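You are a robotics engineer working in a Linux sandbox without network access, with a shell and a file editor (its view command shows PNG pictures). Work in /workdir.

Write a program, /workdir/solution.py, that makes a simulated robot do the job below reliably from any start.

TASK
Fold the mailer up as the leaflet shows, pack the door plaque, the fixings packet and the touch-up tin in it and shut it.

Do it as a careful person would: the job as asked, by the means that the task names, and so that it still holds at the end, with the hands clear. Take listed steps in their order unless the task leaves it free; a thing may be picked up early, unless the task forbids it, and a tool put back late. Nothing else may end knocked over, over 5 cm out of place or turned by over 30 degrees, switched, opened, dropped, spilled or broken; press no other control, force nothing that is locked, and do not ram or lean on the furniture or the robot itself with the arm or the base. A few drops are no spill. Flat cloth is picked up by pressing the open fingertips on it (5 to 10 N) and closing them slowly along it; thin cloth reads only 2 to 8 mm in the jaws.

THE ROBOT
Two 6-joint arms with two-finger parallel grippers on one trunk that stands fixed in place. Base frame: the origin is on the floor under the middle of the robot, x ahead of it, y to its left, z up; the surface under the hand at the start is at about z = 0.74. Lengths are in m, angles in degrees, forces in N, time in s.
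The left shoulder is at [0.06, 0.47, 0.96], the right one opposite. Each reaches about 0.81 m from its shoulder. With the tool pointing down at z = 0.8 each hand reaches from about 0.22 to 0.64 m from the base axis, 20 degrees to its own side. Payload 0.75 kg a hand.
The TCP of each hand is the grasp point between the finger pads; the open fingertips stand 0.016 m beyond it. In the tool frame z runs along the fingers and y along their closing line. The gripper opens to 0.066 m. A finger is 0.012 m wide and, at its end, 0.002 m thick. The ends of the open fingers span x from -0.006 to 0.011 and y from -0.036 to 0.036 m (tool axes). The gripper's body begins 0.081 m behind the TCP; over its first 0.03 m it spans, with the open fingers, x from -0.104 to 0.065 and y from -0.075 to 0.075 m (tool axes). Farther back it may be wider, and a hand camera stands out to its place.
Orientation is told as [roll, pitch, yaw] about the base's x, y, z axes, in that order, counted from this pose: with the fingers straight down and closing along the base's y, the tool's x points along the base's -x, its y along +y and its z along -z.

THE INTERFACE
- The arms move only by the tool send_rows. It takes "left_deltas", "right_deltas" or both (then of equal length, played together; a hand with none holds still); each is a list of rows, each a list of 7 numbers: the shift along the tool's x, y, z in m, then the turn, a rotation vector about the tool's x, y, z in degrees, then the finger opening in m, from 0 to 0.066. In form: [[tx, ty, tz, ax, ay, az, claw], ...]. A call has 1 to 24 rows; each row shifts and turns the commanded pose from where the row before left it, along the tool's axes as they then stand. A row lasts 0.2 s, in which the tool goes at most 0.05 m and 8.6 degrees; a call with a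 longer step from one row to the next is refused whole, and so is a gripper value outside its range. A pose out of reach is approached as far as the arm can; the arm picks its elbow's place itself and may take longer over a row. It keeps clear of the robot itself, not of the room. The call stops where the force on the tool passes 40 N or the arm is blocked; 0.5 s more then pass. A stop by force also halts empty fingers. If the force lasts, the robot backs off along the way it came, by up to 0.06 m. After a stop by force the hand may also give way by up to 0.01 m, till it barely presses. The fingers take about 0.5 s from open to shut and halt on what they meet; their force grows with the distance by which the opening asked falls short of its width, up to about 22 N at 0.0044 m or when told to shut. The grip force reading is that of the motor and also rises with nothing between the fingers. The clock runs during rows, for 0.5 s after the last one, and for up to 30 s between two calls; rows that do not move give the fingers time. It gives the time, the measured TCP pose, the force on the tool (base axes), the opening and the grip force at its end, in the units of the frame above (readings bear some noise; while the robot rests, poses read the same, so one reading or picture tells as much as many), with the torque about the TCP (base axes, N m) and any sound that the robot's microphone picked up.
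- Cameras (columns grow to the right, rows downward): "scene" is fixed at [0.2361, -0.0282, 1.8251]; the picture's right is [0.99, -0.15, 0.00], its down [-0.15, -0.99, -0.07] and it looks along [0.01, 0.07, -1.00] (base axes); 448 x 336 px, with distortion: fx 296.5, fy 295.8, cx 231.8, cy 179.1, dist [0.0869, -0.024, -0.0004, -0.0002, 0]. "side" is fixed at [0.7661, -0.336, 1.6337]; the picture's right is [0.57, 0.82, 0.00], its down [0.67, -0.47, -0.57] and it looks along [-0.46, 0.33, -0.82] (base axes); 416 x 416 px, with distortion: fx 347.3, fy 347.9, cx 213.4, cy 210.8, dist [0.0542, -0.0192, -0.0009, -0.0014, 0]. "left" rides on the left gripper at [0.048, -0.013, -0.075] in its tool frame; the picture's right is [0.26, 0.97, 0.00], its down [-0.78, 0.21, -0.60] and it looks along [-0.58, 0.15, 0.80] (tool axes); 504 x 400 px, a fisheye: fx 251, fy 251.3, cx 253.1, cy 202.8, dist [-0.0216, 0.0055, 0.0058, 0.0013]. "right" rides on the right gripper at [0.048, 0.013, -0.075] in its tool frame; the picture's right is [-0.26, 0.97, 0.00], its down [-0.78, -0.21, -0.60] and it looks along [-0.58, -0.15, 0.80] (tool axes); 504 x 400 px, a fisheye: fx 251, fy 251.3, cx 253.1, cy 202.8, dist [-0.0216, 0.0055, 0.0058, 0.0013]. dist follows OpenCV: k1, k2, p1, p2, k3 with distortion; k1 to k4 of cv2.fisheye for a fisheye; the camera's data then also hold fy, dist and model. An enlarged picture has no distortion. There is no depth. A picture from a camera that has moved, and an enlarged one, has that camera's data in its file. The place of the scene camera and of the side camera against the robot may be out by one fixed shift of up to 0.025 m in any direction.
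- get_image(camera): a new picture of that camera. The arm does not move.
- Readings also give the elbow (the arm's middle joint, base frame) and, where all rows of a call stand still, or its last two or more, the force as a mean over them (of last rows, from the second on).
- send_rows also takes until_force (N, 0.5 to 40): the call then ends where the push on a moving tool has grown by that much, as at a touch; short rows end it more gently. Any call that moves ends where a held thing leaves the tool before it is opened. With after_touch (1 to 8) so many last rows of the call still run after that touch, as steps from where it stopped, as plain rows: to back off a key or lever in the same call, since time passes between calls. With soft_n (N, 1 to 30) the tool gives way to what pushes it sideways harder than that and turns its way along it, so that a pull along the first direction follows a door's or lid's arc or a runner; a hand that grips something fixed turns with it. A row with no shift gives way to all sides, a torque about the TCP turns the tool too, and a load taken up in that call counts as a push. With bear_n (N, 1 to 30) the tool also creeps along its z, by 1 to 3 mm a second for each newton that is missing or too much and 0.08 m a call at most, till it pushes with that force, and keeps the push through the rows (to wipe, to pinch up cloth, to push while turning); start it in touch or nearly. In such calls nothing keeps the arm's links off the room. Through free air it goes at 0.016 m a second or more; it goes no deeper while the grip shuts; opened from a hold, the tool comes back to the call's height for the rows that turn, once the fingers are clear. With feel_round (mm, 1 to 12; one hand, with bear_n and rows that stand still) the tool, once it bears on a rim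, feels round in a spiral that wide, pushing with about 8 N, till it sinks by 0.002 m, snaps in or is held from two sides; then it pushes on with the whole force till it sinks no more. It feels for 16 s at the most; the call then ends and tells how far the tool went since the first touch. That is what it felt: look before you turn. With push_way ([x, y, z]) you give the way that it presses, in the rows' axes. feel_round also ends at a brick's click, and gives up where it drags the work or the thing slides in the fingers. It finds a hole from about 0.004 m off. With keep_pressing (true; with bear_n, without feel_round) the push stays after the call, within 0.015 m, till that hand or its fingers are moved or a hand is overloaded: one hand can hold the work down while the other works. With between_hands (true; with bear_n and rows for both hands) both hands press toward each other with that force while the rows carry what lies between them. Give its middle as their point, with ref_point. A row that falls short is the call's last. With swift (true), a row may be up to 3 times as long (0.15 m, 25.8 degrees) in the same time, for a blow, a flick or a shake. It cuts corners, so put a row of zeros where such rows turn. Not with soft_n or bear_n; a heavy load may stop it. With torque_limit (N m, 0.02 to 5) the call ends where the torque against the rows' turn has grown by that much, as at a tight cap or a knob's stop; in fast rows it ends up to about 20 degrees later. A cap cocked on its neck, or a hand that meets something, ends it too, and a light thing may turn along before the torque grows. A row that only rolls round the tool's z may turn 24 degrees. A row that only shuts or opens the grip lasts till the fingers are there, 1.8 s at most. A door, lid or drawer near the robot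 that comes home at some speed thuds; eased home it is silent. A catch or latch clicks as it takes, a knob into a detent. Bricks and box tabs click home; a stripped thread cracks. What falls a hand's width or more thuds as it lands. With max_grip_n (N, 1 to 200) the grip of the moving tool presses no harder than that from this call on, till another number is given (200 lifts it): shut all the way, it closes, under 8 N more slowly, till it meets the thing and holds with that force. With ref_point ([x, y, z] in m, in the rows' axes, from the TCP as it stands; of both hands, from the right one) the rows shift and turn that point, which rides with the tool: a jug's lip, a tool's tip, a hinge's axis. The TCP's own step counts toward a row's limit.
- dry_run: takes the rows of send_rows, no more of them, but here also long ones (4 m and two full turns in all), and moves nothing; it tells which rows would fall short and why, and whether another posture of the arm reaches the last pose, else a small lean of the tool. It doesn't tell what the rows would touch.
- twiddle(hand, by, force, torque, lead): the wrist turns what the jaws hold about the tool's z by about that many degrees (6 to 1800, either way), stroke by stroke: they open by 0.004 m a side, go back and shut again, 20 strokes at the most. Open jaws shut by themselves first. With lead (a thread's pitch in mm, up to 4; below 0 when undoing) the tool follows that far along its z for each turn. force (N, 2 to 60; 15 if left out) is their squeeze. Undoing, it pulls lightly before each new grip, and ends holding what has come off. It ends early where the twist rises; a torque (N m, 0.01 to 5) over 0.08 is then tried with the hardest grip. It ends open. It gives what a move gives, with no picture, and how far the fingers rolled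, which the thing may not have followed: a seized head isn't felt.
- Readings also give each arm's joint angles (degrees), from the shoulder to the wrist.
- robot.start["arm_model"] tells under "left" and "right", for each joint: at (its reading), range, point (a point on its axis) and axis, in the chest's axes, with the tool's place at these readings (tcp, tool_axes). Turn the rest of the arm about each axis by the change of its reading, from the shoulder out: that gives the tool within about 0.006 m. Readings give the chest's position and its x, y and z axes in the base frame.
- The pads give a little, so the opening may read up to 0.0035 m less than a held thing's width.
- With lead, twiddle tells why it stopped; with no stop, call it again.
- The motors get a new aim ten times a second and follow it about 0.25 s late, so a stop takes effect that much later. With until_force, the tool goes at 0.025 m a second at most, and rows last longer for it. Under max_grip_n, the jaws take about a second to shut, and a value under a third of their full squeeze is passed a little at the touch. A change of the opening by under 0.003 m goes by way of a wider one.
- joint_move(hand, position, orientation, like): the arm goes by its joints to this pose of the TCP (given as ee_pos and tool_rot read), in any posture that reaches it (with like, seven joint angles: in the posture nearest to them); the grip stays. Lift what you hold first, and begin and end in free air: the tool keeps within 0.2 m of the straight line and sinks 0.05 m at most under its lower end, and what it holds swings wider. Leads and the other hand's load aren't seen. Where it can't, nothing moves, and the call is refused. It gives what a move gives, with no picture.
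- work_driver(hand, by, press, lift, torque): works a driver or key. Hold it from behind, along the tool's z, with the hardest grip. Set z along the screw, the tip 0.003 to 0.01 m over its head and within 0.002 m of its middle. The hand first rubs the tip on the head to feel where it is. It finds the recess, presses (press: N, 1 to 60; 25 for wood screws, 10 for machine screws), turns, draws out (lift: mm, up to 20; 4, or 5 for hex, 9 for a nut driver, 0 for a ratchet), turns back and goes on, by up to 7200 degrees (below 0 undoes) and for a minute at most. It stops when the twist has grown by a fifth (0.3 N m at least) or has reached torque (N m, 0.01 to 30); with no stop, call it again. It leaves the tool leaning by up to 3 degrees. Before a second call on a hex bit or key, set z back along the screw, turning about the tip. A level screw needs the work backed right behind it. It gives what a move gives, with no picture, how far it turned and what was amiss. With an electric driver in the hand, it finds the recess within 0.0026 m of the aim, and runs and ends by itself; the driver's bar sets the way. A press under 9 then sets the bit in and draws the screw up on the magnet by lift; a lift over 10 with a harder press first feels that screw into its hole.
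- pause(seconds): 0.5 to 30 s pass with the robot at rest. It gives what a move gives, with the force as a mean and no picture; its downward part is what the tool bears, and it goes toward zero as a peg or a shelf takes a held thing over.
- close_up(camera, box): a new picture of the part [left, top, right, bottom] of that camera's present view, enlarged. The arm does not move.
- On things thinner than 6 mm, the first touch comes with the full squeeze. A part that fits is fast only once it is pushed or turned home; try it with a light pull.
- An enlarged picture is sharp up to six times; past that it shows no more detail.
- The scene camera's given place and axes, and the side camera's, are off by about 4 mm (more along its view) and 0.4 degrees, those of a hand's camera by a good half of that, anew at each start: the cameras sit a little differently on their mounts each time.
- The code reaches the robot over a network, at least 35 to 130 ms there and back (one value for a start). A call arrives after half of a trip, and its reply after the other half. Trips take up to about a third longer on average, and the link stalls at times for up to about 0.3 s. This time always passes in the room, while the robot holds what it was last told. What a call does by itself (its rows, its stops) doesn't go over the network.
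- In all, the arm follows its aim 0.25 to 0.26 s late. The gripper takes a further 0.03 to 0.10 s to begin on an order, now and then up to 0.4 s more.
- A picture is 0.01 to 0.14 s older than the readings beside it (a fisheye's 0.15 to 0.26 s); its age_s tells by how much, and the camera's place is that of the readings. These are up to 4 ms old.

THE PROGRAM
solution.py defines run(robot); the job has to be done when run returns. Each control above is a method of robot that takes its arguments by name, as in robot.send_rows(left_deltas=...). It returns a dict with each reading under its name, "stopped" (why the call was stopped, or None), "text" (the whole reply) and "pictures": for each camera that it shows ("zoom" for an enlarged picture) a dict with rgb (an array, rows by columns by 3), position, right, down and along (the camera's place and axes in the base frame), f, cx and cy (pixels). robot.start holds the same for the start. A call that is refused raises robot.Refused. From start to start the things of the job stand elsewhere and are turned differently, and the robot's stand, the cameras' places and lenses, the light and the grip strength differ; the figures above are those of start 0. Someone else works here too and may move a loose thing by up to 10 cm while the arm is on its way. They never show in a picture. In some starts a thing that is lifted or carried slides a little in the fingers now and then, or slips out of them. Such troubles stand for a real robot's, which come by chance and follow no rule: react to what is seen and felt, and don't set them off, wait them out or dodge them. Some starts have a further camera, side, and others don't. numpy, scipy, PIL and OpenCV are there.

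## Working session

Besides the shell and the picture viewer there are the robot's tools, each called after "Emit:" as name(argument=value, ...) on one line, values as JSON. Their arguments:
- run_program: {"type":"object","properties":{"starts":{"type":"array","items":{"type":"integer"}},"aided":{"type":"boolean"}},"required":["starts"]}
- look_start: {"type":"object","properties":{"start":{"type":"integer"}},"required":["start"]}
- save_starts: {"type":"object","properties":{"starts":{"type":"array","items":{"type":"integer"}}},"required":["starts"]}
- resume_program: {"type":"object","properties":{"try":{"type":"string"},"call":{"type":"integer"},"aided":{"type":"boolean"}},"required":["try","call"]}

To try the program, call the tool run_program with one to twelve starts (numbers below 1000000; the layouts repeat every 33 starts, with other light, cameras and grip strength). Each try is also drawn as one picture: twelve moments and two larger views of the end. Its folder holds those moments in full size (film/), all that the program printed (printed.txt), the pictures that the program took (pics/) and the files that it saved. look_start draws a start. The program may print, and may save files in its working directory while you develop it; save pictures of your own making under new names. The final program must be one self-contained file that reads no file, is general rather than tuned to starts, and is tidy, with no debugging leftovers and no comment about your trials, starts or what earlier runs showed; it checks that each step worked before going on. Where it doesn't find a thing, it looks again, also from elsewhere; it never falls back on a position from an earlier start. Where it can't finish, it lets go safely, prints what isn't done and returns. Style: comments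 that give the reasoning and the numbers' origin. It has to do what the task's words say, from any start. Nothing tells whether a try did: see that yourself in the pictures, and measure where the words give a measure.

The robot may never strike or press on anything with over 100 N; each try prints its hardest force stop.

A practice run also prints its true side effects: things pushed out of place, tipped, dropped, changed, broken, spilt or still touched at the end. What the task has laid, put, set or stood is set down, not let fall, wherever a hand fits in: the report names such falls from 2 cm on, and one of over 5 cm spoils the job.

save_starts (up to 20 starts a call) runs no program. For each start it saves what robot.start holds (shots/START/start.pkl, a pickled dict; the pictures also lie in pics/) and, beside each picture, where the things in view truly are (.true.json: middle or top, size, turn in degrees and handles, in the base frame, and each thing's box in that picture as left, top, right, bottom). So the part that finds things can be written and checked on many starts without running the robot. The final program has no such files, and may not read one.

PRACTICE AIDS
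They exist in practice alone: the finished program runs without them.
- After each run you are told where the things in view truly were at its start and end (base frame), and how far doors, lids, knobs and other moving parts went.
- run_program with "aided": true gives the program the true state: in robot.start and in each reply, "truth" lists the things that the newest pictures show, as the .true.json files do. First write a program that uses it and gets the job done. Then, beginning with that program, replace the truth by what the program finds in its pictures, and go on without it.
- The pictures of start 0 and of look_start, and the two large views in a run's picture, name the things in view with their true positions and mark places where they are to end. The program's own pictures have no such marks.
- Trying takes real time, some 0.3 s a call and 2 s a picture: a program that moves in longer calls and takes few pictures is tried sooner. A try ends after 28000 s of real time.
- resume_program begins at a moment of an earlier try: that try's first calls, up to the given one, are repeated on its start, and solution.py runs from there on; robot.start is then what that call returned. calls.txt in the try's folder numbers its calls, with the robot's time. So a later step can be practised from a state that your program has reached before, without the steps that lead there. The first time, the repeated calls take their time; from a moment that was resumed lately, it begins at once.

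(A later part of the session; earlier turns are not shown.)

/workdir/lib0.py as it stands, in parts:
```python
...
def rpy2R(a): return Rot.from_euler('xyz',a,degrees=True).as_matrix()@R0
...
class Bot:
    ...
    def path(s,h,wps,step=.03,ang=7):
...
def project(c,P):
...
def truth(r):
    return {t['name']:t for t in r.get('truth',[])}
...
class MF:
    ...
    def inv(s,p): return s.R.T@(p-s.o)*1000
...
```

Emit:
run_program(starts=[27,17], aided=true)

```text
start 27: the program ran to its end; ended at 124 s after 135 calls; force stops 1, the hardest at 64 N; side effects: none; picture: runs/007_start27/film.png
truly, at the start (base frame, m): mailer middle [0.324, -0.002, 0.741], turned -87.0 degrees; door plaque middle [0.3, 0.336, 0.748], turned 127.0 degrees; mailer inside top [0.328, -0.002, 0.743], turned -87.0 degrees; fixings packet middle [0.381, -0.291, 0.748], turned 132.0 degrees; touch-up tin middle [0.486, -0.314, 0.748], turned -162.0 degrees; mailer left back ear middle [0.403, 0.116, 0.741], turned to 0.0 degrees (shut 90.0, open 0.0); mailer left lid wing middle [0.49, 0.112, 0.741], turned to 0.0 degrees (shut 90.0, open 0.0); mailer left outer wall middle [0.317, 0.124, 0.741], turned to -0.0 degrees (shut 90.0, open 0.0); mailer left wall top middle [0.316, 0.16, 0.741], turned to 0.0 degrees (shut 90.0, open 0.0); mailer back wall middle [0.41, 0.002, 0.741], turned to -0.0 degrees (shut 90.0, open 0.0); mailer left inner wall middle [0.314, 0.195, 0.741], turned to 0.0 degrees (shut 90.0, open 0.0); mailer lid middle [0.495, 0.006, 0.741], turned to -0.0 degrees (shut 90.0, open 0.0); mailer left front ear middle [0.233, 0.107, 0.741], turned to -0.0 degrees (shut 90.0, open 0.0); mailer tuck flap middle [0.576, 0.011, 0.741], turned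 to -0.0 degrees (shut 90.0, open 0.0); mailer front wall middle [0.238, -0.006, 0.741], turned to 0.0 degrees (shut 90.0, open 0.0); mailer right back ear middle [0.414, -0.111, 0.741], turned to 0.0 degrees (shut 90.0, open 0.0)
truly, at the end (base frame, m): mailer middle [0.313, 0.004, 0.742], turned -87.0 degrees; door plaque middle [0.3, 0.336, 0.748], turned 127.0 degrees; mailer inside top [0.317, 0.004, 0.743], turned -87.0 degrees; fixings packet middle [0.381, -0.291, 0.748], turned 132.0 degrees; touch-up tin middle [0.486, -0.314, 0.748], turned -162.0 degrees; mailer right inner wall middle [0.323, -0.193, 0.742], turned to 0.1 degrees (shut 90.0, open 0.0); mailer right wall top middle [0.321, -0.158, 0.742], turned to 0.4 degrees (shut 90.0, open 0.0); mailer right front ear middle [0.234, -0.114, 0.742], turned to 0.1 degrees (shut 90.0, open 0.0); mailer right outer wall middle [0.319, -0.122, 0.742], turned to 0.0 degrees (shut 90.0, open 0.0); mailer left lid wing middle [0.48, 0.118, 0.742], turned to 0.0 degrees (shut 90.0, open 0.0); mailer left back ear middle [0.393, 0.122, 0.742], turned to 0.0 degrees (shut 90.0, open 0.0); mailer right back ear middle [0.404, -0.106, 0.742], turned to 0.1 degrees (shut 90.0, open 0.0); mailer front wall middle [0.227, 0.0, 0.742], turned to 0.0 degrees (shut 90.0, open 0.0); mailer left inner wall middle [0.304, 0.201, 0.742], turned to 0.0 degrees (shut 90.0, open 0.0); mailer left wall top middle [0.306, 0.166, 0.742], turned to 0.0 degrees (shut 90.0, open 0.0); mailer left outer wall middle [0.308, 0.13, 0.742], turned to -0.0 degrees (shut 90.0, open 0.0)
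truly, parts that move: mailer left back ear turns from 90 (shut) to 0 (open) degrees: 0 at the start, 0 to 0 on the way, 0 at the end; mailer left lid wing turns from 90 (shut) to 0 (open) degrees: 0 at the start, 0 to 0 on the way, 0 at the end; mailer left outer wall turns from 90 (shut) to 0 (open) degrees: -0 at the start, -0 to -0 on the way, -0 at the end; mailer left wall top turns from 90 (shut) to 0 (open) degrees: 0 at the start, 0 to 0 on the way, 0 at the end; mailer back wall turns from 90 (shut) to 0 (open) degrees: -0 at the start, -0 to -0 on the way, 0 at the end; mailer left inner wall turns from 90 (shut) to 0 (open) degrees: 0 at the start, 0 to 0 on the way, 0 at the end; mailer lid turns from 90 (shut) to 0 (open) degrees: -0 at the start, -0 to -0 on the way, -0 at the end; mailer left front ear turns from 90 (shut) to 0 (open) degrees: -0 at the start, -0 to -0 on the way, 0 at the end
STOP stopped in row 6 (right hand): the force on the tool passed its limit at 64 N (the readings are from after the stop); the commanded pose is now the measured one

start 17: the program ran to its end; ended at 128 s after 135 calls; force stops 1, the hardest at 65 N; side effects: none; picture: runs/007_start17/film.png
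truly, at the start (base frame, m): mailer middle [0.341, -0.031, 0.741], turned -83.0 degrees; door plaque middle [0.524, 0.259, 0.748], turned 60.0 degrees; mailer inside top [0.345, -0.031, 0.743], turned -83.0 degrees; fixings packet middle [0.558, -0.198, 0.748], turned -167.0 degrees; touch-up tin middle [0.342, -0.34, 0.748], turned -84.0 degrees; mailer right inner wall middle [0.366, -0.227, 0.741], turned to 0.0 degrees (shut 90.0, open 0.0); mailer right wall top middle [0.362, -0.192, 0.741], turned to 0.0 degrees (shut 90.0, open 0.0); mailer right outer wall middle [0.357, -0.156, 0.741], turned to -0.0 degrees (shut 90.0, open 0.0); mailer right front ear middle [0.271, -0.155, 0.741], turned to -0.0 degrees (shut 90.0, open 0.0); mailer right back ear middle [0.44, -0.133, 0.741], turned to 0.0 degrees (shut 90.0, open 0.0); mailer left front ear middle [0.242, 0.071, 0.741], turned to -0.0 degrees (shut 90.0, open 0.0); mailer left outer wall middle [0.325, 0.094, 0.741], turned to -0.0 degrees (shut 90.0, open 0.0); mailer left wall top middle [0.32, 0.129, 0.741], turned to 0.0 degrees (shut 90.0, open 0.0); mailer left inner wall middle [0.316, 0.164, 0.741], turned to 0.0 degrees (shut 90.0, open 0.0); mailer right lid wing middle [0.525, -0.114, 0.741], turned to 0.0 degrees (shut 90.0, open 0.0); mailer front wall middle [0.255, -0.042, 0.741], turned to 0.0 degrees (shut 90.0, open 0.0)
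truly, at the end (base frame, m): mailer middle [0.344, -0.028, 0.742], turned -82.0 degrees; door plaque middle [0.524, 0.259, 0.748], turned 60.0 degrees; mailer inside top [0.348, -0.028, 0.743], turned -82.0 degrees; fixings packet middle [0.558, -0.198, 0.748], turned -167.0 degrees; touch-up tin middle [0.342, -0.34, 0.748], turned -84.0 degrees; mailer right front ear middle [0.275, -0.153, 0.742], turned to 0.0 degrees (shut 90.0, open 0.0); mailer right outer wall middle [0.361, -0.153, 0.742], turned to 0.0 degrees (shut 90.0, open 0.0); mailer right wall top middle [0.366, -0.189, 0.742], turned to -0.6 degrees (shut 90.0, open 0.0); mailer right inner wall middle [0.371, -0.224, 0.742], turned to 0.6 degrees (shut 90.0, open 0.0); mailer front wall middle [0.259, -0.04, 0.742], turned to 0.2 degrees (shut 90.0, open 0.0); mailer left back ear middle [0.413, 0.096, 0.742], turned to 0.2 degrees (shut 90.0, open 0.0); mailer right back ear middle [0.444, -0.129, 0.742], turned to 0.0 degrees (shut 90.0, open 0.0); mailer left lid wing middle [0.5, 0.1, 0.742], turned to 0.0 degrees (shut 90.0, open 0.0); mailer left inner wall middle [0.317, 0.167, 0.742], turned to -0.1 degrees (shut 90.0, open 0.0); mailer left wall top middle [0.322, 0.132, 0.742], turned to -0.1 degrees (shut 90.0, open 0.0); mailer left outer wall middle [0.327, 0.096, 0.742], turned to 0.1 degrees (shut 90.0, open 0.0)
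truly, parts that move: mailer right inner wall turns from 90 (shut) to 0 (open) degrees: 0 at the start, 0 to 0.7 on the way, 0.6 at the end; mailer right wall top turns from 90 (shut) to 0 (open) degrees: 0 at the start, -0.7 to 0 on the way, -0.6 at the end; mailer right outer wall turns from 90 (shut) to 0 (open) degrees: -0 at the start, -0 to 0.8 on the way, 0 at the end; mailer right front ear turns from 90 (shut) to 0 (open) degrees: -0 at the start, -0 to -0 on the way, 0 at the end; mailer right back ear turns from 90 (shut) to 0 (open) degrees: 0 at the start, 0 to 0 on the way, 0 at the end; mailer left front ear turns from 90 (shut) to 0 (open) degrees: -0 at the start, -0 to -0 on the way, 0 at the end; mailer left outer wall turns from 90 (shut) to 0 (open) degrees: -0 at the start, -0 to 0.2 on the way, 0.1 at the end; mailer left wall top turns from 90 (shut) to 0 (open) degrees: 0 at the start, -0.1 to 0 on the way, -0.1 at the end
STOP stopped in row 6 (right hand): the force on the tool passed its limit at 65 N (the readings are from after the stop); the commanded pose is now the measured one
```

```bash
cd /workdir; cat > vis.py <<'E'
import numpy as np, cv2
from scipy.spatial.transform import Rotation as Rot
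from lib0 import project
def rot(v): return cv2.Rodrigues(np.asarray(v,float))[0]
T=1.5
def _panels():
    P={}
    def sym(h): return h+[(-x,y) for x,y in h[::-1]]
    notch=[(11*np.cos(a),-118.7+11*np.sin(a)) for a in np.radians([90,67,45,22,0])]
    # name: parent, pivot, axis, outline
    P['floor']=(None,None,None,sym([(93.3,-54),(93.3,54)]))
    P['front']=('floor',(0,-54),(-1,0),sym(notch[1:]+[(89.9,-118.7),(89.9,-54)]))
    P['back']=('floor',(0,54),(1,0),sym([(89.9,54),(89.9,118.9)]))
    P['lid']=('back',(0,118.9),(1,0),sym([(82,118.9),(82,223.6)]))
    P['tuck']=('lid',(0,223.6),(1,0),sym([(77,223.6)]+[(55+22*np.cos(a),260+22*np.sin(a)) for a in np.radians([0,22,45,67,90])]))
    ear=[(89.9,57.2),(135.5,57.2),(139,61),(139,100.4),(114.5,114.7),(89.9,116)]
    for s,n in((1,'R'),(-1,'L')):
        def add(name,parent,x,poly): P[name+n]=(parent,(s*x,0),(0,-s),[(s*a,b) for a,b in poly])
        add('outer','floor',93.3,[(93.3,-54),(98,-55),(158.3,-55),(158.3,55),(98,55),(93.3,54)])
        add('top','outer'+n,158.3,[(158.3,-50.5),(165.2,-50.5),(165.2,50.5),(158.3,50.5)])
        h=[(165.2,-50),(226.8,-48),(226.8,-39),(230.2,-36.5),(230.2,-20),(226.8,-17.5)]
        add('inner','top'+n,165.2,h+[(a,-b) for a,b in h[::-1]])
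        add('earB','back',89.9,ear); add('earF','front',89.9,[(a,-b) for a,b in ear])
        add('wing','lid',82,[(82,122),(90,122.3),(96.5,124.8),(109.3,132.6),(118.6,141),(128.3,152.5),(137.3,165.4),(137.3,196.5),(82,217)])
    out={}
    for k,(pa,pv,ax,poly) in P.items():
        poly=np.array(poly,float)
        if cv2.contourArea(poly.astype(np.float32),True)<0: poly=poly[::-1]
        out[k]=dict(parent=pa,poly=poly,pivot=None if pv is None else np.array([*pv,0.]),axis=None if ax is None else np.array([*ax,0.]))
    return out
PANELS=_panels()
def _samples(step=5):
    for k,p in PANELS.items():
        pts=[];tan=[];free=[]
        for a,b in zip(p['poly'],np.roll(p['poly'],-1,0)):
            L=np.linalg.norm(b-a); t=(b-a)/L; n=np.array([t[1],-t[0]]); m=max(1,int(L/step))
            if L<4: continue
            for i in range(m):
                q=a+t*L*(i+.5)/m
                pts.append([*q,0]); tan.append([*t,0])
                free.append(not any(cv2.pointPolygonTest(o['poly'].astype(np.float32),tuple(map(float,q+.6*n)),False)>0 for j,o in PANELS.items() if j!=k))
        if k=='floor':
            for sx in(1,-1):
                for sy in(1,-1):
                    for d in(-7.5,-2.5,2.5,7.5):
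                        for e in(1,-1): pts.append([sx*86.4+e*2.5,sy*28.2+d,0]); tan.append([0,-e,0]); free.append(True)
                    for e in(1,-1): pts.append([sx*86.4,sy*28.2+e*11.4,0]); tan.append([e,0,0]); free.append(True)
        p['pts'],p['tan'],p['free']=np.array(pts),np.array(tan),np.array(free)
_samples()
def fold(ang):
    """4x4 placement of each panel in the box frame (mm) for hinge angles in degrees"""
    F={}
    for k,p in PANELS.items():
        M=np.eye(4)
        if p['parent']:
            R=rot(p['axis']*np.radians(ang.get(k,0))); M[:3,:3]=R; M[:3,3]=p['pivot']-R@p['pivot']; M=F[p['parent']]@M
        F[k]=M
    return F
FLAT=np.vstack([p['pts'][p['free']] for p in PANELS.values()])+[0,0,T]
FLATN=np.cross(np.vstack([p['tan'][p['free']] for p in PANELS.values()]),[0,0,1])
def sample(img,uv):
    uv=np.asarray(uv,np.float32); sh=uv.shape[:-1]; uv=uv.reshape(-1,2); n=len(uv)
    pad=(-n)%1000; uv=np.vstack([uv,np.zeros((pad,2),np.float32)]).reshape(-1,1000,2)
    return cv2.remap(img,uv,None,cv2.INTER_LINEAR,borderMode=cv2.BORDER_CONSTANT,borderValue=float('nan')).reshape(-1)[:n].reshape(sh)
def classes(rgb):
    """+1 card, -1 coloured background, 0 dark"""
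    f=cv2.GaussianBlur(rgb.astype(np.float32),(0,0),1)+4; lo=f.min(2); 
    top=np.percentile(lo,97); white=np.median(f[lo>.85*top],0)
    g=f/white; sat=1-g.min(2)/g.max(2)
    S=np.zeros(lo.shape,np.float32); S[(sat>.25)&(g.max(2)>.2)]=-1; S[(sat<.18)&(g.min(2)>.55)]=1
    return S,g
def moved(c,w,t,about):
    R=rot(w); d=dict(c)
    for k in('right','down','along'): d[k]=R@c[k]
    d['position']=about+R@(c['position']-about)+t
    return d
def fit_cam(c,o,Rb,about,coarse=True):
    """true camera pose from the flat blank; turn about `about` and shift"""
    S,g=classes(c['rgb']); W=lambda P:o+P@Rb.T/1000
    x=np.zeros(6)
    if coarse:
        Sb=cv2.GaussianBlur(S,(0,0),2); Pi,Po=W(FLAT[::3]-6*FLATN[::3]),W(FLAT[::3]+6*FLATN[::3]); PP=np.vstack([Pi,Po]); sg=np.r_[np.ones(len(Pi)),-np.ones(len(Po))]
        G=np.radians(np.arange(-8,8.1,2)); best=-1e9
        for w in np.stack(np.meshgrid(G,G,G),-1).reshape(-1,3):
            s=np.nansum(sample(Sb,project(moved(c,w,0,about),PP))*sg)
            if s>best: best,x[:3]=s,w
    I=np.ascontiguousarray(cv2.GaussianBlur(g.min(2),(0,0),.7)).astype(np.float32)
    P=W(FLAT); N=FLATN@Rb.T; sig=np.array([.1,.1,.1,.02,.02,.02])
    for r in(16,12,8,6,4,3,3):
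        cc=moved(c,x[:3],x[3:],about); uv=project(cc,P); t=project(cc,P+np.cross([0,0,1],N)*.001)-uv
        n=np.stack([t[:,1],-t[:,0]],1); n/=np.linalg.norm(n,axis=1,keepdims=True); n*=np.sign(np.sum(n*(project(cc,P+N*.001)-uv),1))[:,None]
        d=np.arange(-r-2,r+2.1,.5); pr=sample(I,uv[:,None]+d[None,:,None]*n[:,None])
        gr=(pr[:,:-4]-pr[:,4:])*(pr[:,:-4]>.55); gr=np.nan_to_num(gr); dd=d[2:-2]
        j=np.argmax(gr*np.exp(-.5*(dd/r)**2)*(np.abs(dd)<=r),1); j=np.clip(j,1,len(dd)-2); i=np.arange(len(j))
        a,b_,e=gr[i,j-1],gr[i,j],gr[i,j+1]; off=dd[j]+.5*np.clip(.5*(a-e)/np.minimum(a-2*b_+e,-1e-6),-1,1)
        ok=(b_>.15)&np.isfinite(pr).all(1)&((P-cc['position'])@cc['along']>0)
        if ok.sum()<12: return None
        tg=uv+off[:,None]*n
        for it in range(4):
            f=lambda x:np.sum((project(moved(c,x[:3],x[3:],about),P[ok])-tg[ok])*n[ok],1)
            r0=f(x); J=np.stack([(f(x+1e-5*e)-r0)/1e-5 for e in np.eye(6)],1); w=1/(1+(r0/max(.6,r/6))**2)**2
            H=J.T@(J*w[:,None])+np.diag(1/sig**2); x=x-np.linalg.solve(H,J.T@(w*r0)+x/sig**2)
    return dict(x=x,n=int((np.abs(r0)<1).sum()),rms=float(np.sqrt(np.sum(w*r0**2)/w.sum())),cov=np.linalg.inv(H),cam=moved(c,x[:3],x[3:],about),res=r0,ok=ok)
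def draw(c,o,Rb,ang={},sc=1,col=(255,0,0)):
    im=cv2.resize(c['rgb'],None,fx=sc,fy=sc,interpolation=cv2.INTER_CUBIC); F=fold(ang)
    for k,p in PANELS.items():
        P=(p['pts']+[0,0,T])@F[k][:3,:3].T+F[k][:3,3]
        for u in (project(c,o+P@Rb.T/1000)+.5)*sc-.5:
            if np.all(np.abs(u)<5000): cv2.circle(im,tuple(np.round(u).astype(int).tolist()),1,col,-1)
    return im
E
cat > tools/calfit.py <<'E'
import sys; sys.path.insert(0,'/workdir')
from lib0 import *; from vis import *
import pickle
run=sys.argv[1]
st,log=pickle.load(open(f'runs/{run}/cal.pkl','rb')); out=[]; ims=[]
for e in log:
    m=truth(e).get('mailer')
    if m is None: continue
    o=np.array([*m['centre'][:2],.7415]); Rb=Rot.from_euler('z',m['yaw'],degrees=True).as_matrix()
    for h in('left','right'):
        p=np.array(e[h+'_ee_pos']); f=fit_cam(e[h],o,Rb,p)
        if f is None: continue
        R=rpy2R(e[h+'_tool_rot'])
        out.append(dict(h=h,p=p,R=R,q=e[h+'_joint angles'],x=f['x'],cov=f['cov'],n=f['n'],cmd=e['cmd'][h],F=e[h+'_wrist_force'],Tq=e[h+'_torque'],o=o,yaw=m['yaw'],res=f['res'],ok=f['ok']))
        if len(ims)<6: ims.append(draw(f['cam'],o,Rb))
pickle.dump((st['arm_model'],out),open(f'runs/{run}/fit.pkl','wb'))
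for h in('left','right'):
    for d in [d for d in out if d['h']==h][:14]: print(h,d['n'],np.round(d['q']).astype(int),'w',np.degrees(d['x'][:3]).round(1),'wtool',np.degrees(d['R'].T@d['x'][:3]).round(1),'t',(d['x'][3:]*1e3).round(1),'ttool',(d['R'].T@d['x'][3:]*1e3).round(1))
cv2.imwrite('view/a.png',np.vstack([np.hstack(ims[:3]),np.hstack(ims[3:])])[:,:,::-1])
E
time python3 tools/calfit.py 007_start27; python3 tools/calfit.py 007_start17 | head -8
```

```text
left 235 [ 32  17   0 112   4  46 -74] w [ 4.9 -1.8 -7.2] wtool [-0.1  4.6  7.6] t [ 0.2 -0.8 -2.8] ttool [-0.5  0.2  2.8]
left 189 [ 46  16   0 106  -7  56  16] w [ 5.  -3.  -6.5] wtool [-5.4 -0.3  6.8] t [ 5.3 -3.4 -2.4] ttool [-6.1 -0.1  2.7]
left 103 [ 29  58   0  30  11 113  23] w [ 5.  -2.1 -3.3] wtool [-6.1 -1.2  1. ] t [-1.  -1.9 -5.8] ttool [-1.7 -1.9  5.6]
left 300 [ 38  14   0 113  34  59  40] w [ 3.7 -2.9 -7.3] wtool [-5.4 -2.4  6.3] t [ -1.3   1.2 -11.4] ttool [-4.   4.2 10. ]
left 288 [ 37  12   0 106   9  75 -46] w [ 4.2 -2.3 -6.3] wtool [-3.3  5.2  4.9] t [ 3.5  2.3 -5.8] ttool [1.3 5.3 4.6]
left 280 [ 41   6   0 121  36  29 -58] w [ 4.6 -3.7 -7. ] wtool [-0.5  3.2  8.5] t [-6.4 -6.7 -9.5] ttool [ 1.6 -8.1 10.3]
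left 186 [26 43  0 60 30 87 48] w [ 5.1 -2.9 -4.9] wtool [-5.5 -3.9  3.6] t [ -3.2  -1.4 -12.9] ttool [-3.2  3.  12.6]
left 125 [41 31  0 73  1 64 47] w [ 6.  -3.5 -4.9] wtool [-4.9 -3.3  6.2] t [ 2.9 -4.1 -5.3] ttool [-1.7 -3.5  6.1]
left 265 [ 37   2   0 131  29  35 -57] w [ 4.1 -2.9 -7.5] wtool [-1.   3.6  8.2] t [-3.7 -3.5 -8.6] ttool [ 1.3 -3.9  9.1]
left 95 [34 56  0 38 10 95 53] w [ 5.2 -2.4 -3.9] wtool [-4.9 -4.1  2.8] t [ 1.8 -0.2 -7.7] ttool [-3.4 -0.9  7.1]
left 199 [ 35  14   0 102   8  52   9] w [ 5.6 -2.9 -6.1] wtool [-5.2  0.4  7.1] t [ 0.4 -3.1 -5.3] ttool [-0.6 -1.8  5.8]
left 281 [ 18  39   0  62  26  93 -60] w [ 5.  -2.  -4.6] wtool [-2.1  6.1  3. ] t [ -4.2  -0.3 -10.1] ttool [ 3.4  0.4 10.4]
left 251 [ 33  10   0 123  10  25 -53] w [ 5.  -2.5 -7.3] wtool [-0.7  2.6  8.8] t [-2.7 -7.1 -6. ] ttool [-4.2 -5.5  6.7]
left 257 [ 36  23   0 102  23  70 -63] w [ 3.5 -2.3 -6.8] wtool [-1.5  5.9  5.2] t [-1.   3.3 -8.8] ttool [4.7 2.6 7.7]
right 214 [29 27  0 87 30 57 40] w [ 1.   0.4 -1.8] wtool [-1.1  0.1  1.7] t [-0.5  3.8  3.8] ttool [ 2.8  4.3 -1.6]
right 305 [39 24  0 90 26 78 22] w [ 0.7  0.9 -1.7] wtool [-1.4  0.3  1.4] t [-0.8  3.4  2.5] ttool [ 1.   4.1 -1.1]
right 310 [ 31  28   0  86  29  77 -57] w [ 0.8  0.9 -1.6] wtool [-0.6 -1.2  1.4] t [-0.5 -0.2  1.8] ttool [-0.1  1.2 -1.5]
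right 275 [ 35  28   0  78  20  77 -12] w [ 0.9  0.9 -1.5] wtool [-1.2 -0.4  1.5] t [-2.6  1.6  2.1] ttool [ 0.9  3.5 -1. ]
right 322 [ 38   3   0 120  39  42 -79] w [ 0.7  1.1 -1.7] wtool [ 0.  -0.7  2.1] t [ 0.9 -1.6 -0.4] ttool [ 1.5 -0.9 -0.5]
right 287 [ 44   7   0 108  -3  67 -60] w [ 0.7  0.9 -1.7] wtool [-0.7 -0.8  1.6] t [-2.  -0.4 -0.6] ttool [-0.2  2.   0.6]
right 123 [ 26  15   0 106  32  37  -1] w [ 1.2  0.7 -1.8] wtool [-0.6 -0.4  2.2] t [-1.3  1.9  2.7] ttool [ 0.4  3.1 -1.7]
right 160 [42 31  0 80  0 64 72] w [ 0.9  0.5 -1.6] wtool [-0.5  0.7  1.7] t [-2.   3.9 -0.1] ttool [3.7 2.4 0.1]
right 138 [33 20  0 94  9 46 10] w [ 1.   0.8 -1.7] wtool [-0.6  0.1  2. ] t [-2.8  2.3  1.3] ttool [ 1.6  3.3 -1.2]
right 246 [36 26  0 92 23 48 -6] w [ 0.9  0.9 -1.8] wtool [-0.8 -0.3  2. ] t [-1.6  1.   1.8] ttool [ 0.6  2.2 -1.4]
right 283 [ 51  21   0 103   8  56  33] w [ 0.7  0.9 -1.8] wtool [-1.   0.5  1.8] t [-1.5  1.9  0.1] ttool [1.  2.2 0.2]
right 120 [ 45  26   0  99 -18  43  19] w [ 0.9  0.7 -1.8] wtool [-0.7  0.4  2. ] t [-3.2 -0.3 -1.9] ttool [3.1 1.9 0.8]
right 245 [ 31  47   0  54   3  91 -57] w [ 0.8  0.7 -1.4] wtool [-0.8 -1.1  1.1] t [-1.7 -0.3  0.9] ttool [ 0.4  1.8 -0.5]
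right 275 [30 36  0 75 19 86 12] w [ 1.   0.6 -1.7] wtool [-1.7  0.   1.2] t [-1.6  3.   2.2] ttool [ 1.5  3.7 -0.9]
left 230 [ 32  15   0 112   4  46 -74] w [-3.  -3.2  2.1] wtool [-4.  -2.  -1.9] t [-0.4 -9.5  7. ] ttool [-9.9  2.3 -5.9]
left 218 [ 46  16   0 106  -7  56  16] w [-4.1 -2.5  1.3] wtool [ 2.  -4.2 -1.8] t [ -4.8 -14.6   5.2] ttool [ -4.2 -14.4  -6.3]
left 145 [ 29  59   0  29  11 114  23] w [-2.1 -3.6  2.1] wtool [ 2.2 -3.9 -1.1] t [ -2.3 -10.1   0.3] ttool [  0.7 -10.3   0.4]
left 255 [ 38  14   0 114  34  59  40] w [-1.1 -2.7  3.7] wtool [ 3.3 -2.8 -1.9] t [ 2.5 -5.1  0.6] ttool [-0.4 -5.6  0.5]
left 270 [ 37  12   0 106  10  75 -46] w [-2.9 -3.2  2.4] wtool [-2.5 -4.  -1.5] t [  0.6 -11.7   0.2] ttool [-11.6  -1.5  -0.5]
left 284 [ 41   6   0 121  36  29 -57] w [-2.2 -2.8  3.6] wtool [-3.5 -3.  -2. ] t [ 0.8 -1.5  9.3] ttool [-6.4  0.1 -6.9]
left 214 [26 43  0 60 31 87 48] w [-1.2 -3.2  3.7] wtool [ 3.9 -2.9 -1.4] t [ 1.3 -7.8  2.2] ttool [ 2.7 -7.7  0.8]
left 158 [41 31  0 73  1 64 47] w [-3.5 -3.   1.7] wtool [ 3.6 -2.9 -1.7] t [ -4.  -13.    8.2] ttool [  4.7 -13.5  -6.8]
real	0m27.771s
user	0m27.088s
sys	0m0.625s
```

View /workdir/view/a.png

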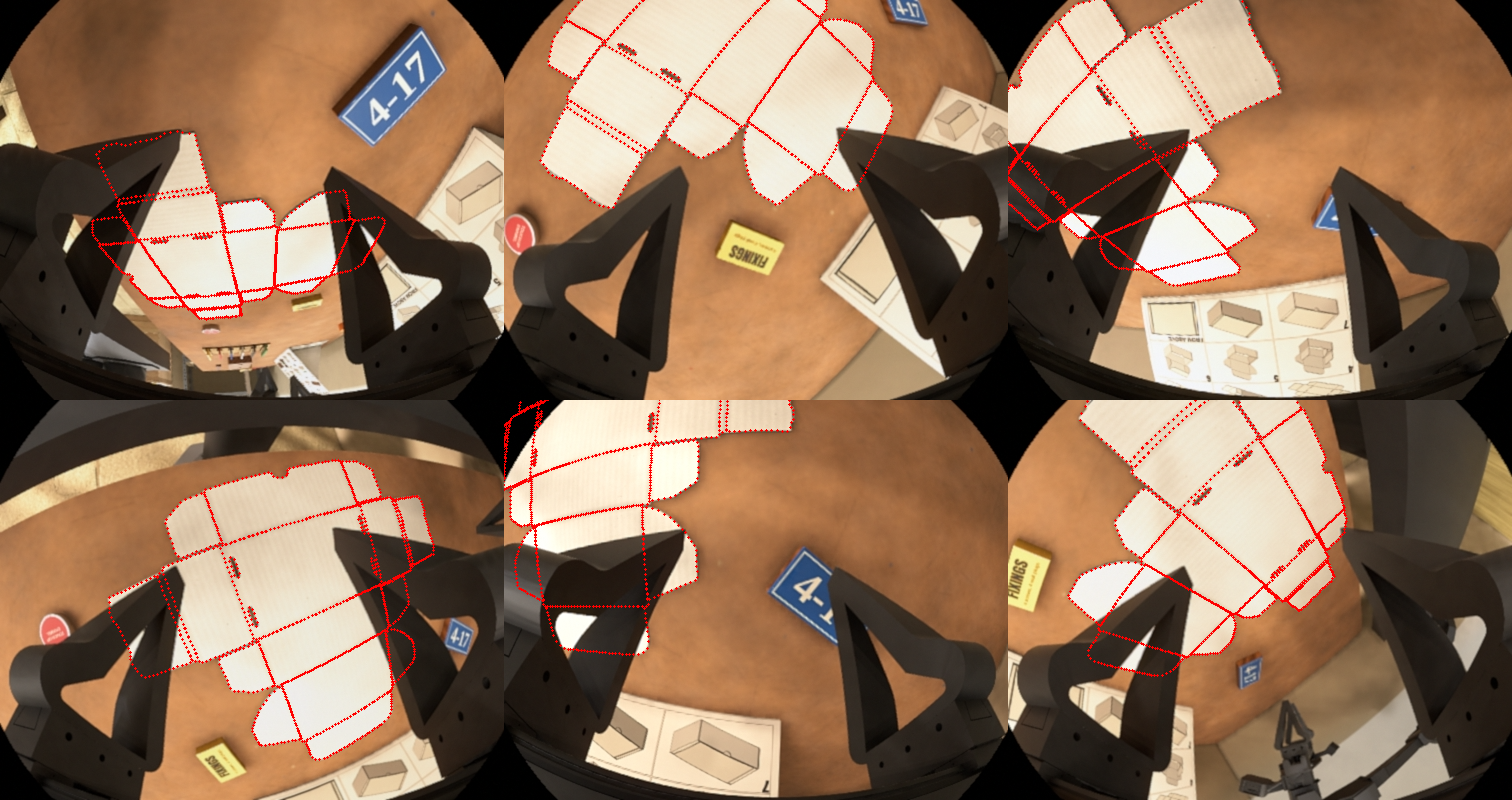

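```bash
cd /workdir; cat > tools/errmodel.py <<'E'
import sys; sys.path.insert(0,'/workdir')
from lib0 import *; from vis import *
import pickle
JJ=[0,1,3,4,5,6]
def chain(m,q):
    R=np.eye(3); t=np.zeros(3); A=[];O=[];Rs=[]
    for j in JJ:
        a=R@np.array(m['axis'][j]); a/=np.linalg.norm(a); o=R@np.array(m['point'][j])+t
        Q=rot(a*np.radians(q[j]-m['at'][j])); R=Q@R; t=Q@(t-o)+o; A.append(a);O.append(o+[0,0,.96]);Rs.append(R)
    return np.array(A),np.array(O),Rs,R@np.array(m['tcp'])+t+[0,0,.96],R@np.array(m['tool_axes']).T
def tw(a,o,p): return np.r_[a,np.cross(a,p-o)]
def feats(m,d,kinds):
    A,O,Rs,p,R=chain(m,d['q']); p=d['p']; C=[];S=[];N=[]
    def add(n,v,s): C.append(v);S.append(s);N.append(n)
    for k in range(3):
        e=np.eye(3)[k]
        add(f'bt{k}',np.r_[0,0,0,e],.02 if 'base' in kinds else .002); add(f'br{k}',np.r_[e,np.cross(e,p-d['o'])],.05 if 'base' in kinds else .004)
        add(f'tt{k}',np.r_[0,0,0,d['R'][:,k]],.02 if 'tool' in kinds else .003); add(f'tr{k}',np.r_[d['R'][:,k],0,0,0],.05 if 'tool' in kinds else .004)
    cog=[(O[1]+O[2])/2,(O[2]+O[4])/2,O[5]]; ms=[.8,.7,.9]
    for i in range(6):
        if 'off' in kinds: add(f'q{i}',tw(A[i],O[i],p),.08)
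        if 'offrot' in kinds: add(f'qr{i}',np.r_[A[i],0,0,0],.08)
        tau=sum(mm*9.81*np.cross(c-O[i],[0,0,-1])@A[i] for mm,c,lo in zip(ms,cog,(1,2,5)) if i<=lo)
        if 'grav' in kinds and i in(1,2,3,4): add(f'g{i}',tw(A[i],O[i],p)*tau,.02)
        if 'gain' in kinds: add(f'k{i}',tw(A[i],O[i],p)*np.radians(d['q'][JJ[i]]-m['at'][JJ[i]]),.02)
        if 'fric' in kinds:
            tq=tw(A[i],O[i],p)@np.r_[d['Tq'],d['F']]; add(f'f{i}',tw(A[i],O[i],p)*np.tanh(tq/[1,1,1,.2,.2,.1][i]),.005)
        if 'len' in kinds and i<5:
            for k in range(3): add(f'l{i}{k}',np.r_[0,0,0,Rs[i][:,k]],.003); add(f'a{i}{k}',tw(Rs[i][:,k],O[i+1],p),.005)
    return np.array(C).T,np.array(S),N
if __name__=='__main__':
  for run in sys.argv[1:]:
    am,out=pickle.load(open(f'runs/{run}/fit.pkl','rb'))
    for h in('left','right'):
        D=[d for d in out if d['h']==h and d['n']>150]
        for kinds in(['off'],['off','tool'],['off','base'],['off','offrot'],['off','tool','base'],['off','tool','base','grav'],['off','tool','base','grav','gain'],['off','tool','base','grav','fric'],['off','tool','base','grav','fric','gain','len']):
            Fs=[feats(am[h],d,kinds) for d in D]; w=np.r_[[1/.003]*3,[1/.001]*3]
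            def solve(idx):
                X=np.vstack([Fs[i][0]*w[:,None] for i in idx]); y=np.concatenate([D[i]['x']*w for i in idx])
                return np.linalg.solve(X.T@X+np.diag(1/Fs[0][1]**2),X.T@y)
            th=solve(range(len(D)))
            r=np.array([D[i]['x']-Fs[i][0]@solve([j for j in range(len(D)) if j!=i]) for i in range(len(D))])
            print(run,h,len(D),'+'.join(kinds),'LOO deg',np.degrees(r[:,:3].std(0)).round(2),'mm',(r[:,3:].std(0)*1e3).round(1))
            if kinds==['off','tool','base','grav','fric']: print('   ',' '.join(f'{n}={v*(1e3 if n[1]=="t" else 57.3):.1f}' for n,v in zip(Fs[0][2],th)))
E
python3 tools/errmodel.py 007_start27 007_start17
```

```text
007_start27 left 35 off LOO deg [0.31 0.33 0.53] mm [1.6 1.  1.1]
007_start27 left 35 off+tool LOO deg [0.31 0.33 0.53] mm [1.6 1.  1.1]
007_start27 left 35 off+base LOO deg [0.31 0.32 0.53] mm [1.6 1.  1.1]
007_start27 left 35 off+offrot LOO deg [0.31 0.33 0.53] mm [1.6 1.1 1.1]
007_start27 left 35 off+tool+base LOO deg [0.3  0.32 0.53] mm [1.6 1.  1.1]
007_start27 left 35 off+tool+base+grav LOO deg [0.31 0.33 0.53] mm [1.7 1.  1.1]
007_start27 left 35 off+tool+base+grav+gain LOO deg [0.31 0.36 0.52] mm [1.5 0.9 1. ]
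007_start27 left 35 off+tool+base+grav+fric LOO deg [0.31 0.36 0.51] mm [1.6 1.  1.2]
    bt0=4.6 br0=0.5 tt0=-0.1 tr0=-0.2 bt1=-7.0 br1=-0.1 tt1=-1.7 tr1=-0.1 bt2=-5.7 br2=0.4 tt2=-0.3 tr2=1.5 q0=1.3 f0=0.0 q1=0.1 g1=-0.0 f1=-0.1 q2=0.1 g2=0.0 f2=0.1 q3=-5.4 g3=0.9 f3=-0.2 q4=0.9 g4=0.0 f4=-0.1 q5=-1.1 f5=0.1
007_start27 left 35 off+tool+base+grav+fric+gain+len LOO deg [0.33 0.38 0.53] mm [1.3 0.9 1. ]
007_start27 right 36 off LOO deg [0.11 0.12 0.15] mm [0.7 0.5 0.5]
007_start27 right 36 off+tool LOO deg [0.11 0.12 0.15] mm [0.7 0.5 0.5]
007_start27 right 36 off+base LOO deg [0.11 0.12 0.15] mm [0.7 0.5 0.5]
007_start27 right 36 off+offrot LOO deg [0.1  0.12 0.15] mm [0.7 0.6 0.4]
007_start27 right 36 off+tool+base LOO deg [0.11 0.12 0.15] mm [0.7 0.5 0.5]
007_start27 right 36 off+tool+base+grav LOO deg [0.12 0.12 0.15] mm [0.7 0.5 0.5]
007_start27 right 36 off+tool+base+grav+gain LOO deg [0.13 0.13 0.14] mm [0.5 0.5 0.5]
007_start27 right 36 off+tool+base+grav+fric LOO deg [0.11 0.12 0.15] mm [0.7 0.6 0.5]
    bt0=-5.1 br0=-0.2 tt0=2.3 tr0=-0.2 bt1=4.0 br1=-0.2 tt1=1.2 tr1=-0.0 bt2=0.1 br2=0.9 tt2=0.3 tr2=0.5 q0=-1.2 f0=-0.0 q1=0.2 g1=-0.0 f1=-0.0 q2=0.1 g2=0.0 f2=0.0 q3=1.4 g3=-0.1 f3=-0.0 q4=-0.2 g4=-0.0 f4=0.0 q5=0.3 f5=0.1
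007_start27 right 36 off+tool+base+grav+fric+gain+len LOO deg [0.12 0.11 0.16] mm [0.5 0.4 0.5]
007_start17 left 37 off LOO deg [0.5  0.42 0.52] mm [1.2 1.7 1.1]
007_start17 left 37 off+tool LOO deg [0.5  0.42 0.52] mm [1.2 1.7 1.1]
007_start17 left 37 off+base LOO deg [0.5  0.4  0.52] mm [1.2 1.7 1.1]
007_start17 left 37 off+offrot LOO deg [0.51 0.42 0.53] mm [1.1 1.7 1. ]
007_start17 left 37 off+tool+base LOO deg [0.5  0.4  0.52] mm [1.2 1.7 1.1]
007_start17 left 37 off+tool+base+grav LOO deg [0.51 0.39 0.53] mm [1.3 1.7 1.1]
007_start17 left 37 off+tool+base+grav+gain LOO deg [0.5  0.42 0.53] mm [1.3 1.6 1. ]
007_start17 left 37 off+tool+base+grav+fric LOO deg [0.52 0.4  0.52] mm [1.4 1.7 1.1]
    bt0=-10.8 br0=0.3 tt0=0.3 tr0=-0.1 bt1=1.7 br1=1.0 tt1=-0.3 tr1=-0.3 bt2=-6.6 br2=0.6 tt2=-4.6 tr2=-1.0 q0=0.4 f0=-0.1 q1=-0.8 g1=-0.1 f1=-0.0 q2=0.5 g2=-0.0 f2=0.1 q3=0.7 g3=0.4 f3=-0.1 q4=-4.6 g4=-0.1 f4=-0.0 q5=0.3 f5=0.3
007_start17 left 37 off+tool+base+grav+fric+gain+len LOO deg [0.52 0.41 0.54] mm [1.2 1.8 1. ]
007_start17 right 38 off LOO deg [0.11 0.11 0.19] mm [0.9 0.6 0.5]
007_start17 right 38 off+tool LOO deg [0.11 0.11 0.19] mm [0.9 0.6 0.5]
007_start17 right 38 off+base LOO deg [0.11 0.11 0.19] mm [0.9 0.6 0.5]
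007_start17 right 38 off+offrot LOO deg [0.11 0.11 0.2 ] mm [0.9 0.6 0.5]
007_start17 right 38 off+tool+base LOO deg [0.11 0.11 0.19] mm [0.9 0.6 0.5]
007_start17 right 38 off+tool+base+grav LOO deg [0.11 0.11 0.19] mm [0.9 0.7 0.5]
007_start17 right 38 off+tool+base+grav+gain LOO deg [0.11 0.13 0.19] mm [0.6 0.5 0.5]
007_start17 right 38 off+tool+base+grav+fric LOO deg [0.11 0.11 0.2 ] mm [0.9 0.7 0.6]
    bt0=-4.3 br0=0.1 tt0=-1.4 tr0=0.0 bt1=1.1 br1=0.5 tt1=-1.6 tr1=-0.4 bt2=-2.8 br2=0.4 tt2=-0.1 tr2=0.1 q0=-2.0 f0=-0.0 q1=-0.7 g1=0.0 f1=0.0 q2=-0.1 g2=0.0 f2=-0.0 q3=4.0 g3=-0.1 f3=-0.0 q4=1.4 g4=0.0 f4=0.0 q5=0.8 f5=0.0
007_start17 right 38 off+tool+base+grav+fric+gain+len LOO deg [0.11 0.1  0.18] mm [0.4 0.4 0.5]
```

```bash
cd /workdir; cat > tools/errmodel2.py <<'E'
import sys; sys.path.insert(0,'/workdir'); sys.path.insert(0,'/workdir/tools')
from errmodel import *
from scipy.optimize import least_squares
def pred(m,d,th):
    q=np.array(d['q'],float); q2=q.copy(); q2[JJ]+=np.degrees(th[:6]+th[18:24]*np.radians(q[JJ]-np.array(m['at'])[JJ]))
    *_,p0,Ra=chain(m,q); *_,p1,Rb=chain(m,q2)
    p=d['p']+p1-p0; R=Rb@Ra.T@d['R']
    Q=rot(th[9:12]); p=d['o']+Q@(p-d['o'])+th[6:9]+R@th[12:15]; R=Q@R@rot(th[15:18])
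    return p,R
def res(m,d,th):
    p,R=pred(m,d,th); Rt=rot(d['x'][:3])@d['R']; pt=d['p']+d['x'][3:]
    return np.r_[Rot.from_matrix(Rt@R.T).as_rotvec(),pt-p]
sig=np.r_[[.08]*6,[.02]*3,.001,.001,.01,[.003]*3,[.005]*3,[.01]*6]
for run in sys.argv[1:]:
    am,out=pickle.load(open(f'runs/{run}/fit.pkl','rb'))
    for h in('left','right'):
        D=[d for d in out if d['h']==h and d['n']>150]; w=np.r_[[1/.003]*3,[1/.001]*3]; m=am[h]
        s=least_squares(lambda th:np.r_[np.concatenate([res(m,d,th)*w for d in D]),th/sig],np.zeros(24),loss='soft_l1')
        r=np.array([res(m,d,s.x) for d in D]); th=s.x
        print(run,h,np.degrees(r[:,:3].std(0)).round(2),(r[:,3:].std(0)*1e3).round(1),'dq',np.degrees(th[:6]).round(1),'base',(th[6:9]*1e3).round(1),np.degrees(th[9:12]).round(1),'tool',(th[12:15]*1e3).round(1),np.degrees(th[15:18]).round(1),'gain',th[18:].round(3))
        print('  FK vs read mm',np.std([chain(m,d['q'])[3]-d['p'] for d in D],0)*1e3, np.mean([chain(m,d['q'])[3]-d['p'] for d in D],0)*1e3)
        if h=='left':
          for d,ri in list(zip(D,r))[:18]:
            A,O,*_=chain(m,d['q']); J=np.array([tw(a,o,d['p']) for a,o in zip(A,O)]).T
            print('   ',d['n'],np.round(d['q']).astype(int)[JJ],np.degrees(np.linalg.solve(J,ri)).round(2),(J.T@np.r_[d['Tq'],d['F']]).round(2))
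E
python3 tools/errmodel2.py 007_start27 007_start17
```

```text
007_start27 left [0.27 0.31 0.5 ] [1.3 0.8 1. ] dq [ 0.9  0.2  0.4 -5.6  0.6 -2.8] base [ 1.  -9.8 -2.4] [ 0.3 -0.1  0. ] tool [-0.4 -1.6  0.6] [-0.3 -0.   0. ] gain [-0.006 -0.003 -0.004 -0.004 -0.003 -0.001]
  FK vs read mm [0.2308 0.2111 0.2176] [ 0.0027 -0.0518  0.0109]
    235 [ 32  17 112   4  46 -74] [-0.04  0.01 -0.42 -0.3   0.66  0.14] [ 0.16  0.31 -4.38  0.05 -2.51 -0.04]
    189 [ 46  16 106  -7  56  16] [ 0.16 -0.06  0.13 -0.24 -0.14  0.32] [-0.83  1.01  4.12 -0.06  2.01  0.02]
    300 [ 38  14 113  34  59  40] [-0.04  0.16 -0.07 -0.01  0.01 -0.12] [-1.46  0.02 -4.68  0.48 -2.67 -0.08]
    288 [ 37  12 106   9  75 -46] [-0.04  0.27 -0.19  0.08  0.07 -0.11] [-0.27  0.47 -3.36  0.32 -2.61  0.08]
    280 [ 41   6 121  36  29 -58] [ 0.01  0.05 -0.09  0.09  0.11 -0.11] [-1.1   1.12 -3.71  0.17 -1.95 -0.07]
    186 [26 43 60 30 87 48] [ 0.23 -0.63  0.97 -0.16 -0.73 -0.01] [ 2.86  2.08  5.69 -0.63  4.06 -0.03]
    265 [ 37   2 131  29  35 -57] [-0.22  0.27 -0.14  0.43  0.   -0.6 ] [-0.64  1.08 -2.62  0.26 -1.63  0.07]
    199 [ 35  14 102   8  52   9] [ 0.17 -0.18  0.08 -0.22 -0.07  0.28] [-0.18  0.08 -4.86  0.12 -2.93 -0.02]
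    281 [ 18  39  62  26  93 -60] [ 0.04 -0.   -0.11  0.01  0.1   0.06] [ 1.57  1.9   5.73 -0.82  3.96  0.05]
    251 [ 33  10 123  10  25 -53] [-0.13  0.15 -0.21  0.11  0.   -0.27] [-0.71  1.03 -3.07 -0.01 -1.56  0.01]
    257 [ 36  23 102  23  70 -63] [-0.06  0.31 -0.26  0.1   0.2  -0.13] [ 0.76  0.43  3.56 -0.53  1.93 -0.02]
    295 [ 36  -2 124  22  42   1] [-0.1   0.04 -0.1   0.17  0.05 -0.2 ] [-1.13  0.73 -3.17  0.1  -2.05  0.04]
    236 [ 41  29  89 -15  61 -48] [ 0.06  0.09 -0.15 -0.1   0.16  0.03] [-1.44  1.18  5.37  0.24  3.1   0.08]
    220 [ 40  20 110   9  44   1] [ 0.03  0.05  0.03 -0.11 -0.13  0.14] [ 0.08  0.3  -4.74  0.16 -2.67 -0.08]
    173 [ 26  19 102  34  40  -6] [ 0.1  -0.05 -0.59 -0.82  0.63  1.  ] [ 0.53  2.89  2.6  -0.41  0.86 -0.04]
    286 [45 19 95 14 82 -9] [ 0.09  0.03  0.24  0.01 -0.29 -0.03] [ 0.4   0.85  4.56 -0.35  2.37  0.05]
    276 [ 40  21 106  27  65 -20] [ 0.05  0.1   0.01  0.1  -0.09 -0.03] [-0.31 -2.   -1.62  0.23  0.24 -0.02]
    266 [ 53  13 121 -12  38   8] [-0.02  0.07  0.11 -0.12 -0.23 -0.01] [ 0.39  0.44 -4.33 -0.07 -2.39  0.04]
007_start27 right [0.1  0.13 0.13] [0.7 0.5 0.5] dq [-0.4 -0.1  0.4  1.4 -0.2  0.7] base [1.8 1.3 0.1] [-0.1 -0.2  0.1] tool [2.4 1.2 0.1] [-0.2 -0.   0. ] gain [-0.001 -0.003 -0.001 -0.001 -0.     0.001]
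  FK vs read mm [0.2242 0.2634 0.3217] [ 0.1172 -0.0927 -0.0877]
007_start17 left [0.49 0.4  0.48] [1.  1.6 0.9] dq [-0.   0.1  0.1  0.8 -4.6  1.3] base [-12.6  -1.6  -0.3] [-0.   0.1  0. ] tool [ 0.4 -0.3 -5.3] [ 0.1 -0.2 -0. ] gain [-0.001 -0.003 -0.002 -0.004  0.001 -0.001]
  FK vs read mm [0.2332 0.2428 0.2598] [-0.0029 -0.0129  0.0453]
    230 [ 32  15 112   4  46 -74] [ 0.02  0.03 -0.12  0.04  0.15 -0.01] [ 0.58 -1.9  -1.35  0.15  0.08 -0.05]
    218 [ 46  16 106  -7  56  16] [-0.03  0.05 -0.14  0.01  0.23 -0.06] [-0.46  0.77  4.3   0.09  2.22  0.01]
    255 [ 38  14 114  34  59  40] [-0.31  0.27  0.17  0.28  0.26 -0.46] [-0.1   3.17  1.95 -0.84 -0.07 -0.09]
    270 [ 37  12 106  10  75 -46] [-0.1   0.22 -0.04  0.12 -0.17 -0.23] [-0.64  0.05 -3.73  0.13 -2.48  0.06]
    284 [ 41   6 121  36  29 -57] [ 0.04 -0.1  -0.03 -0.02  0.05  0.09] [-0.84  0.7  -3.45  0.14 -1.72 -0.11]
    214 [26 43 60 31 87 48] [ 0.13 -0.26  0.5  -0.09 -0.38 -0.02] [ 2.38  1.32  5.03 -0.61  3.89 -0.05]
    158 [41 31 73  1 64 47] [ 0.23  0.05 -0.22 -0.39  0.25  0.42] [-0.69 -0.67 -5.47 -0.12 -3.8  -0.04]
    267 [ 37   2 130  29  35 -57] [-0.16  0.25 -0.03  0.59 -0.18 -0.64] [-0.09  0.43 -3.54  0.39 -1.84 -0.04]
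    233 [ 34  14 102   9  52   9] [ 0.04 -0.07 -0.35 -0.18  0.58  0.21] [-0.73 -0.15 -4.66 -0.11 -2.7  -0.07]
    285 [ 18  38  62  26  93 -60] [ 0.07 -0.2   0.26 -0.11 -0.17 -0.  ] [ 1.8   1.2   5.04 -0.62  3.7   0.04]
    239 [ 33   9 124  11  25 -54] [ 0.01  0.04 -0.01  0.18 -0.1  -0.21] [-0.91  0.37 -3.82 -0.01 -1.93  0.04]
    262 [ 35  23 102  23  70 -63] [-0.1   0.17 -0.1   0.13  0.02 -0.22] [ 0.26  0.54  3.74 -0.83  1.93  0.02]
    302 [ 36  -2 124  23  42   0] [-0.06  0.06 -0.16  0.12  0.21 -0.08] [-0.61  0.29 -3.17  0.27 -1.76  0.03]
    225 [ 41  29  89 -15  61 -48] [-0.07  0.04 -0.07 -0.04  0.04 -0.16] [-1.01  1.07  4.79  0.28  3.04  0.08]
    223 [ 40  20 110   9  44   0] [-0.06  0.06 -0.24  0.02  0.3  -0.03] [-0.27  0.07 -4.28  0.   -2.4  -0.1 ]
    265 [45 20 95 15 83 -9] [-0.05  0.1   0.03  0.02 -0.18 -0.09] [ 0.49  0.71  4.37 -0.31  2.31  0.03]
    281 [ 40  21 107  27  64 -20] [-0.07  0.17 -0.19  0.03  0.07 -0.05] [ 0.29 -2.04 -1.4   0.47  0.43 -0.02]
    256 [ 53  13 121 -12  38   8] [-0.15  0.1  -0.07  0.07  0.02 -0.24] [-0.14  0.66 -3.59 -0.19 -2.13  0.03]
007_start17 right [0.1  0.13 0.18] [0.6 0.4 0.4] dq [-1.5 -0.5  0.1  4.2  1.2  0.9] base [ 0.5 -0.7 -1.7] [0.1 0.2 0. ] tool [-1.3 -1.2 -0.4] [-0.  -0.3  0. ] gain [ 0.    -0.002 -0.006 -0.    -0.003  0.001]
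  FK vs read mm [0.2515 0.2046 0.2824] [-0.0028 -0.0131  0.0918]
```

```bash
cd /workdir; cat > /tmp/a.py <<'E'
import sys; sys.path.insert(0,'/workdir')
from lib0 import *; from vis import *
import pickle
ims=[]
for s,run in((27,'007_start27'),(17,'007_start17')):
  st,log=pickle.load(open(f'runs/{run}/cal.pkl','rb'))
  for h in('left','right'):
    e=log[0]; c=dict(e[h]); p=np.array(e[h+'_ee_pos']); R=rpy2R(e[h+'_tool_rot'])
    print(h,(R.T@(c['position']-p)*1e3).round(1),(R.T@c['along']).round(3),c['f'],c['cx'],c['cy'],c['dist'])
    im=np.percentile([l[h]['rgb'] for l in log],85,axis=0).astype(np.uint8); im=((im/255.)**.6*255).astype(np.uint8)
    sc=4; im=cv2.resize(im,None,fx=sc,fy=sc,interpolation=cv2.INTER_CUBIC)
    for sy in(1,-1):
        for x,y,z in((-5,33.1,16),(5,33.1,16),(5,35,16),(0,33.1,0)):
            u=(project(c,p+R@np.array([x,sy*y,z])/1e3)[0]+.5)*sc-.5; cv2.circle(im,tuple(u.round().astype(int).tolist()),3,(255,0,0),-1)
    ims.append(im[110*sc:230*sc,140*sc:370*sc])
cv2.imwrite('view/a.png',np.vstack([np.hstack(ims[:2]),np.hstack(ims[2:])])[:,:,::-1])
E
python3 /tmp/a.py
```

```text
left [ 46.6 -12.4 -74.7] [-0.576  0.154  0.803] 251.0 253.1 202.8 [-0.0216  0.0055  0.0058  0.0013]
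right [ 48.   11.7 -75. ] [-0.578 -0.152  0.801] 251.0 253.1 202.8 [-0.0216  0.0055  0.0058  0.0013]
left [ 49.3 -13.6 -75. ] [-0.577  0.153  0.803] 251.0 253.1 202.8 [-0.0216  0.0055  0.0058  0.0013]
right [ 47.3  13.7 -74.3] [-0.578 -0.153  0.802] 251.0 253.1 202.8 [-0.0216  0.0055  0.0058  0.0013]
```

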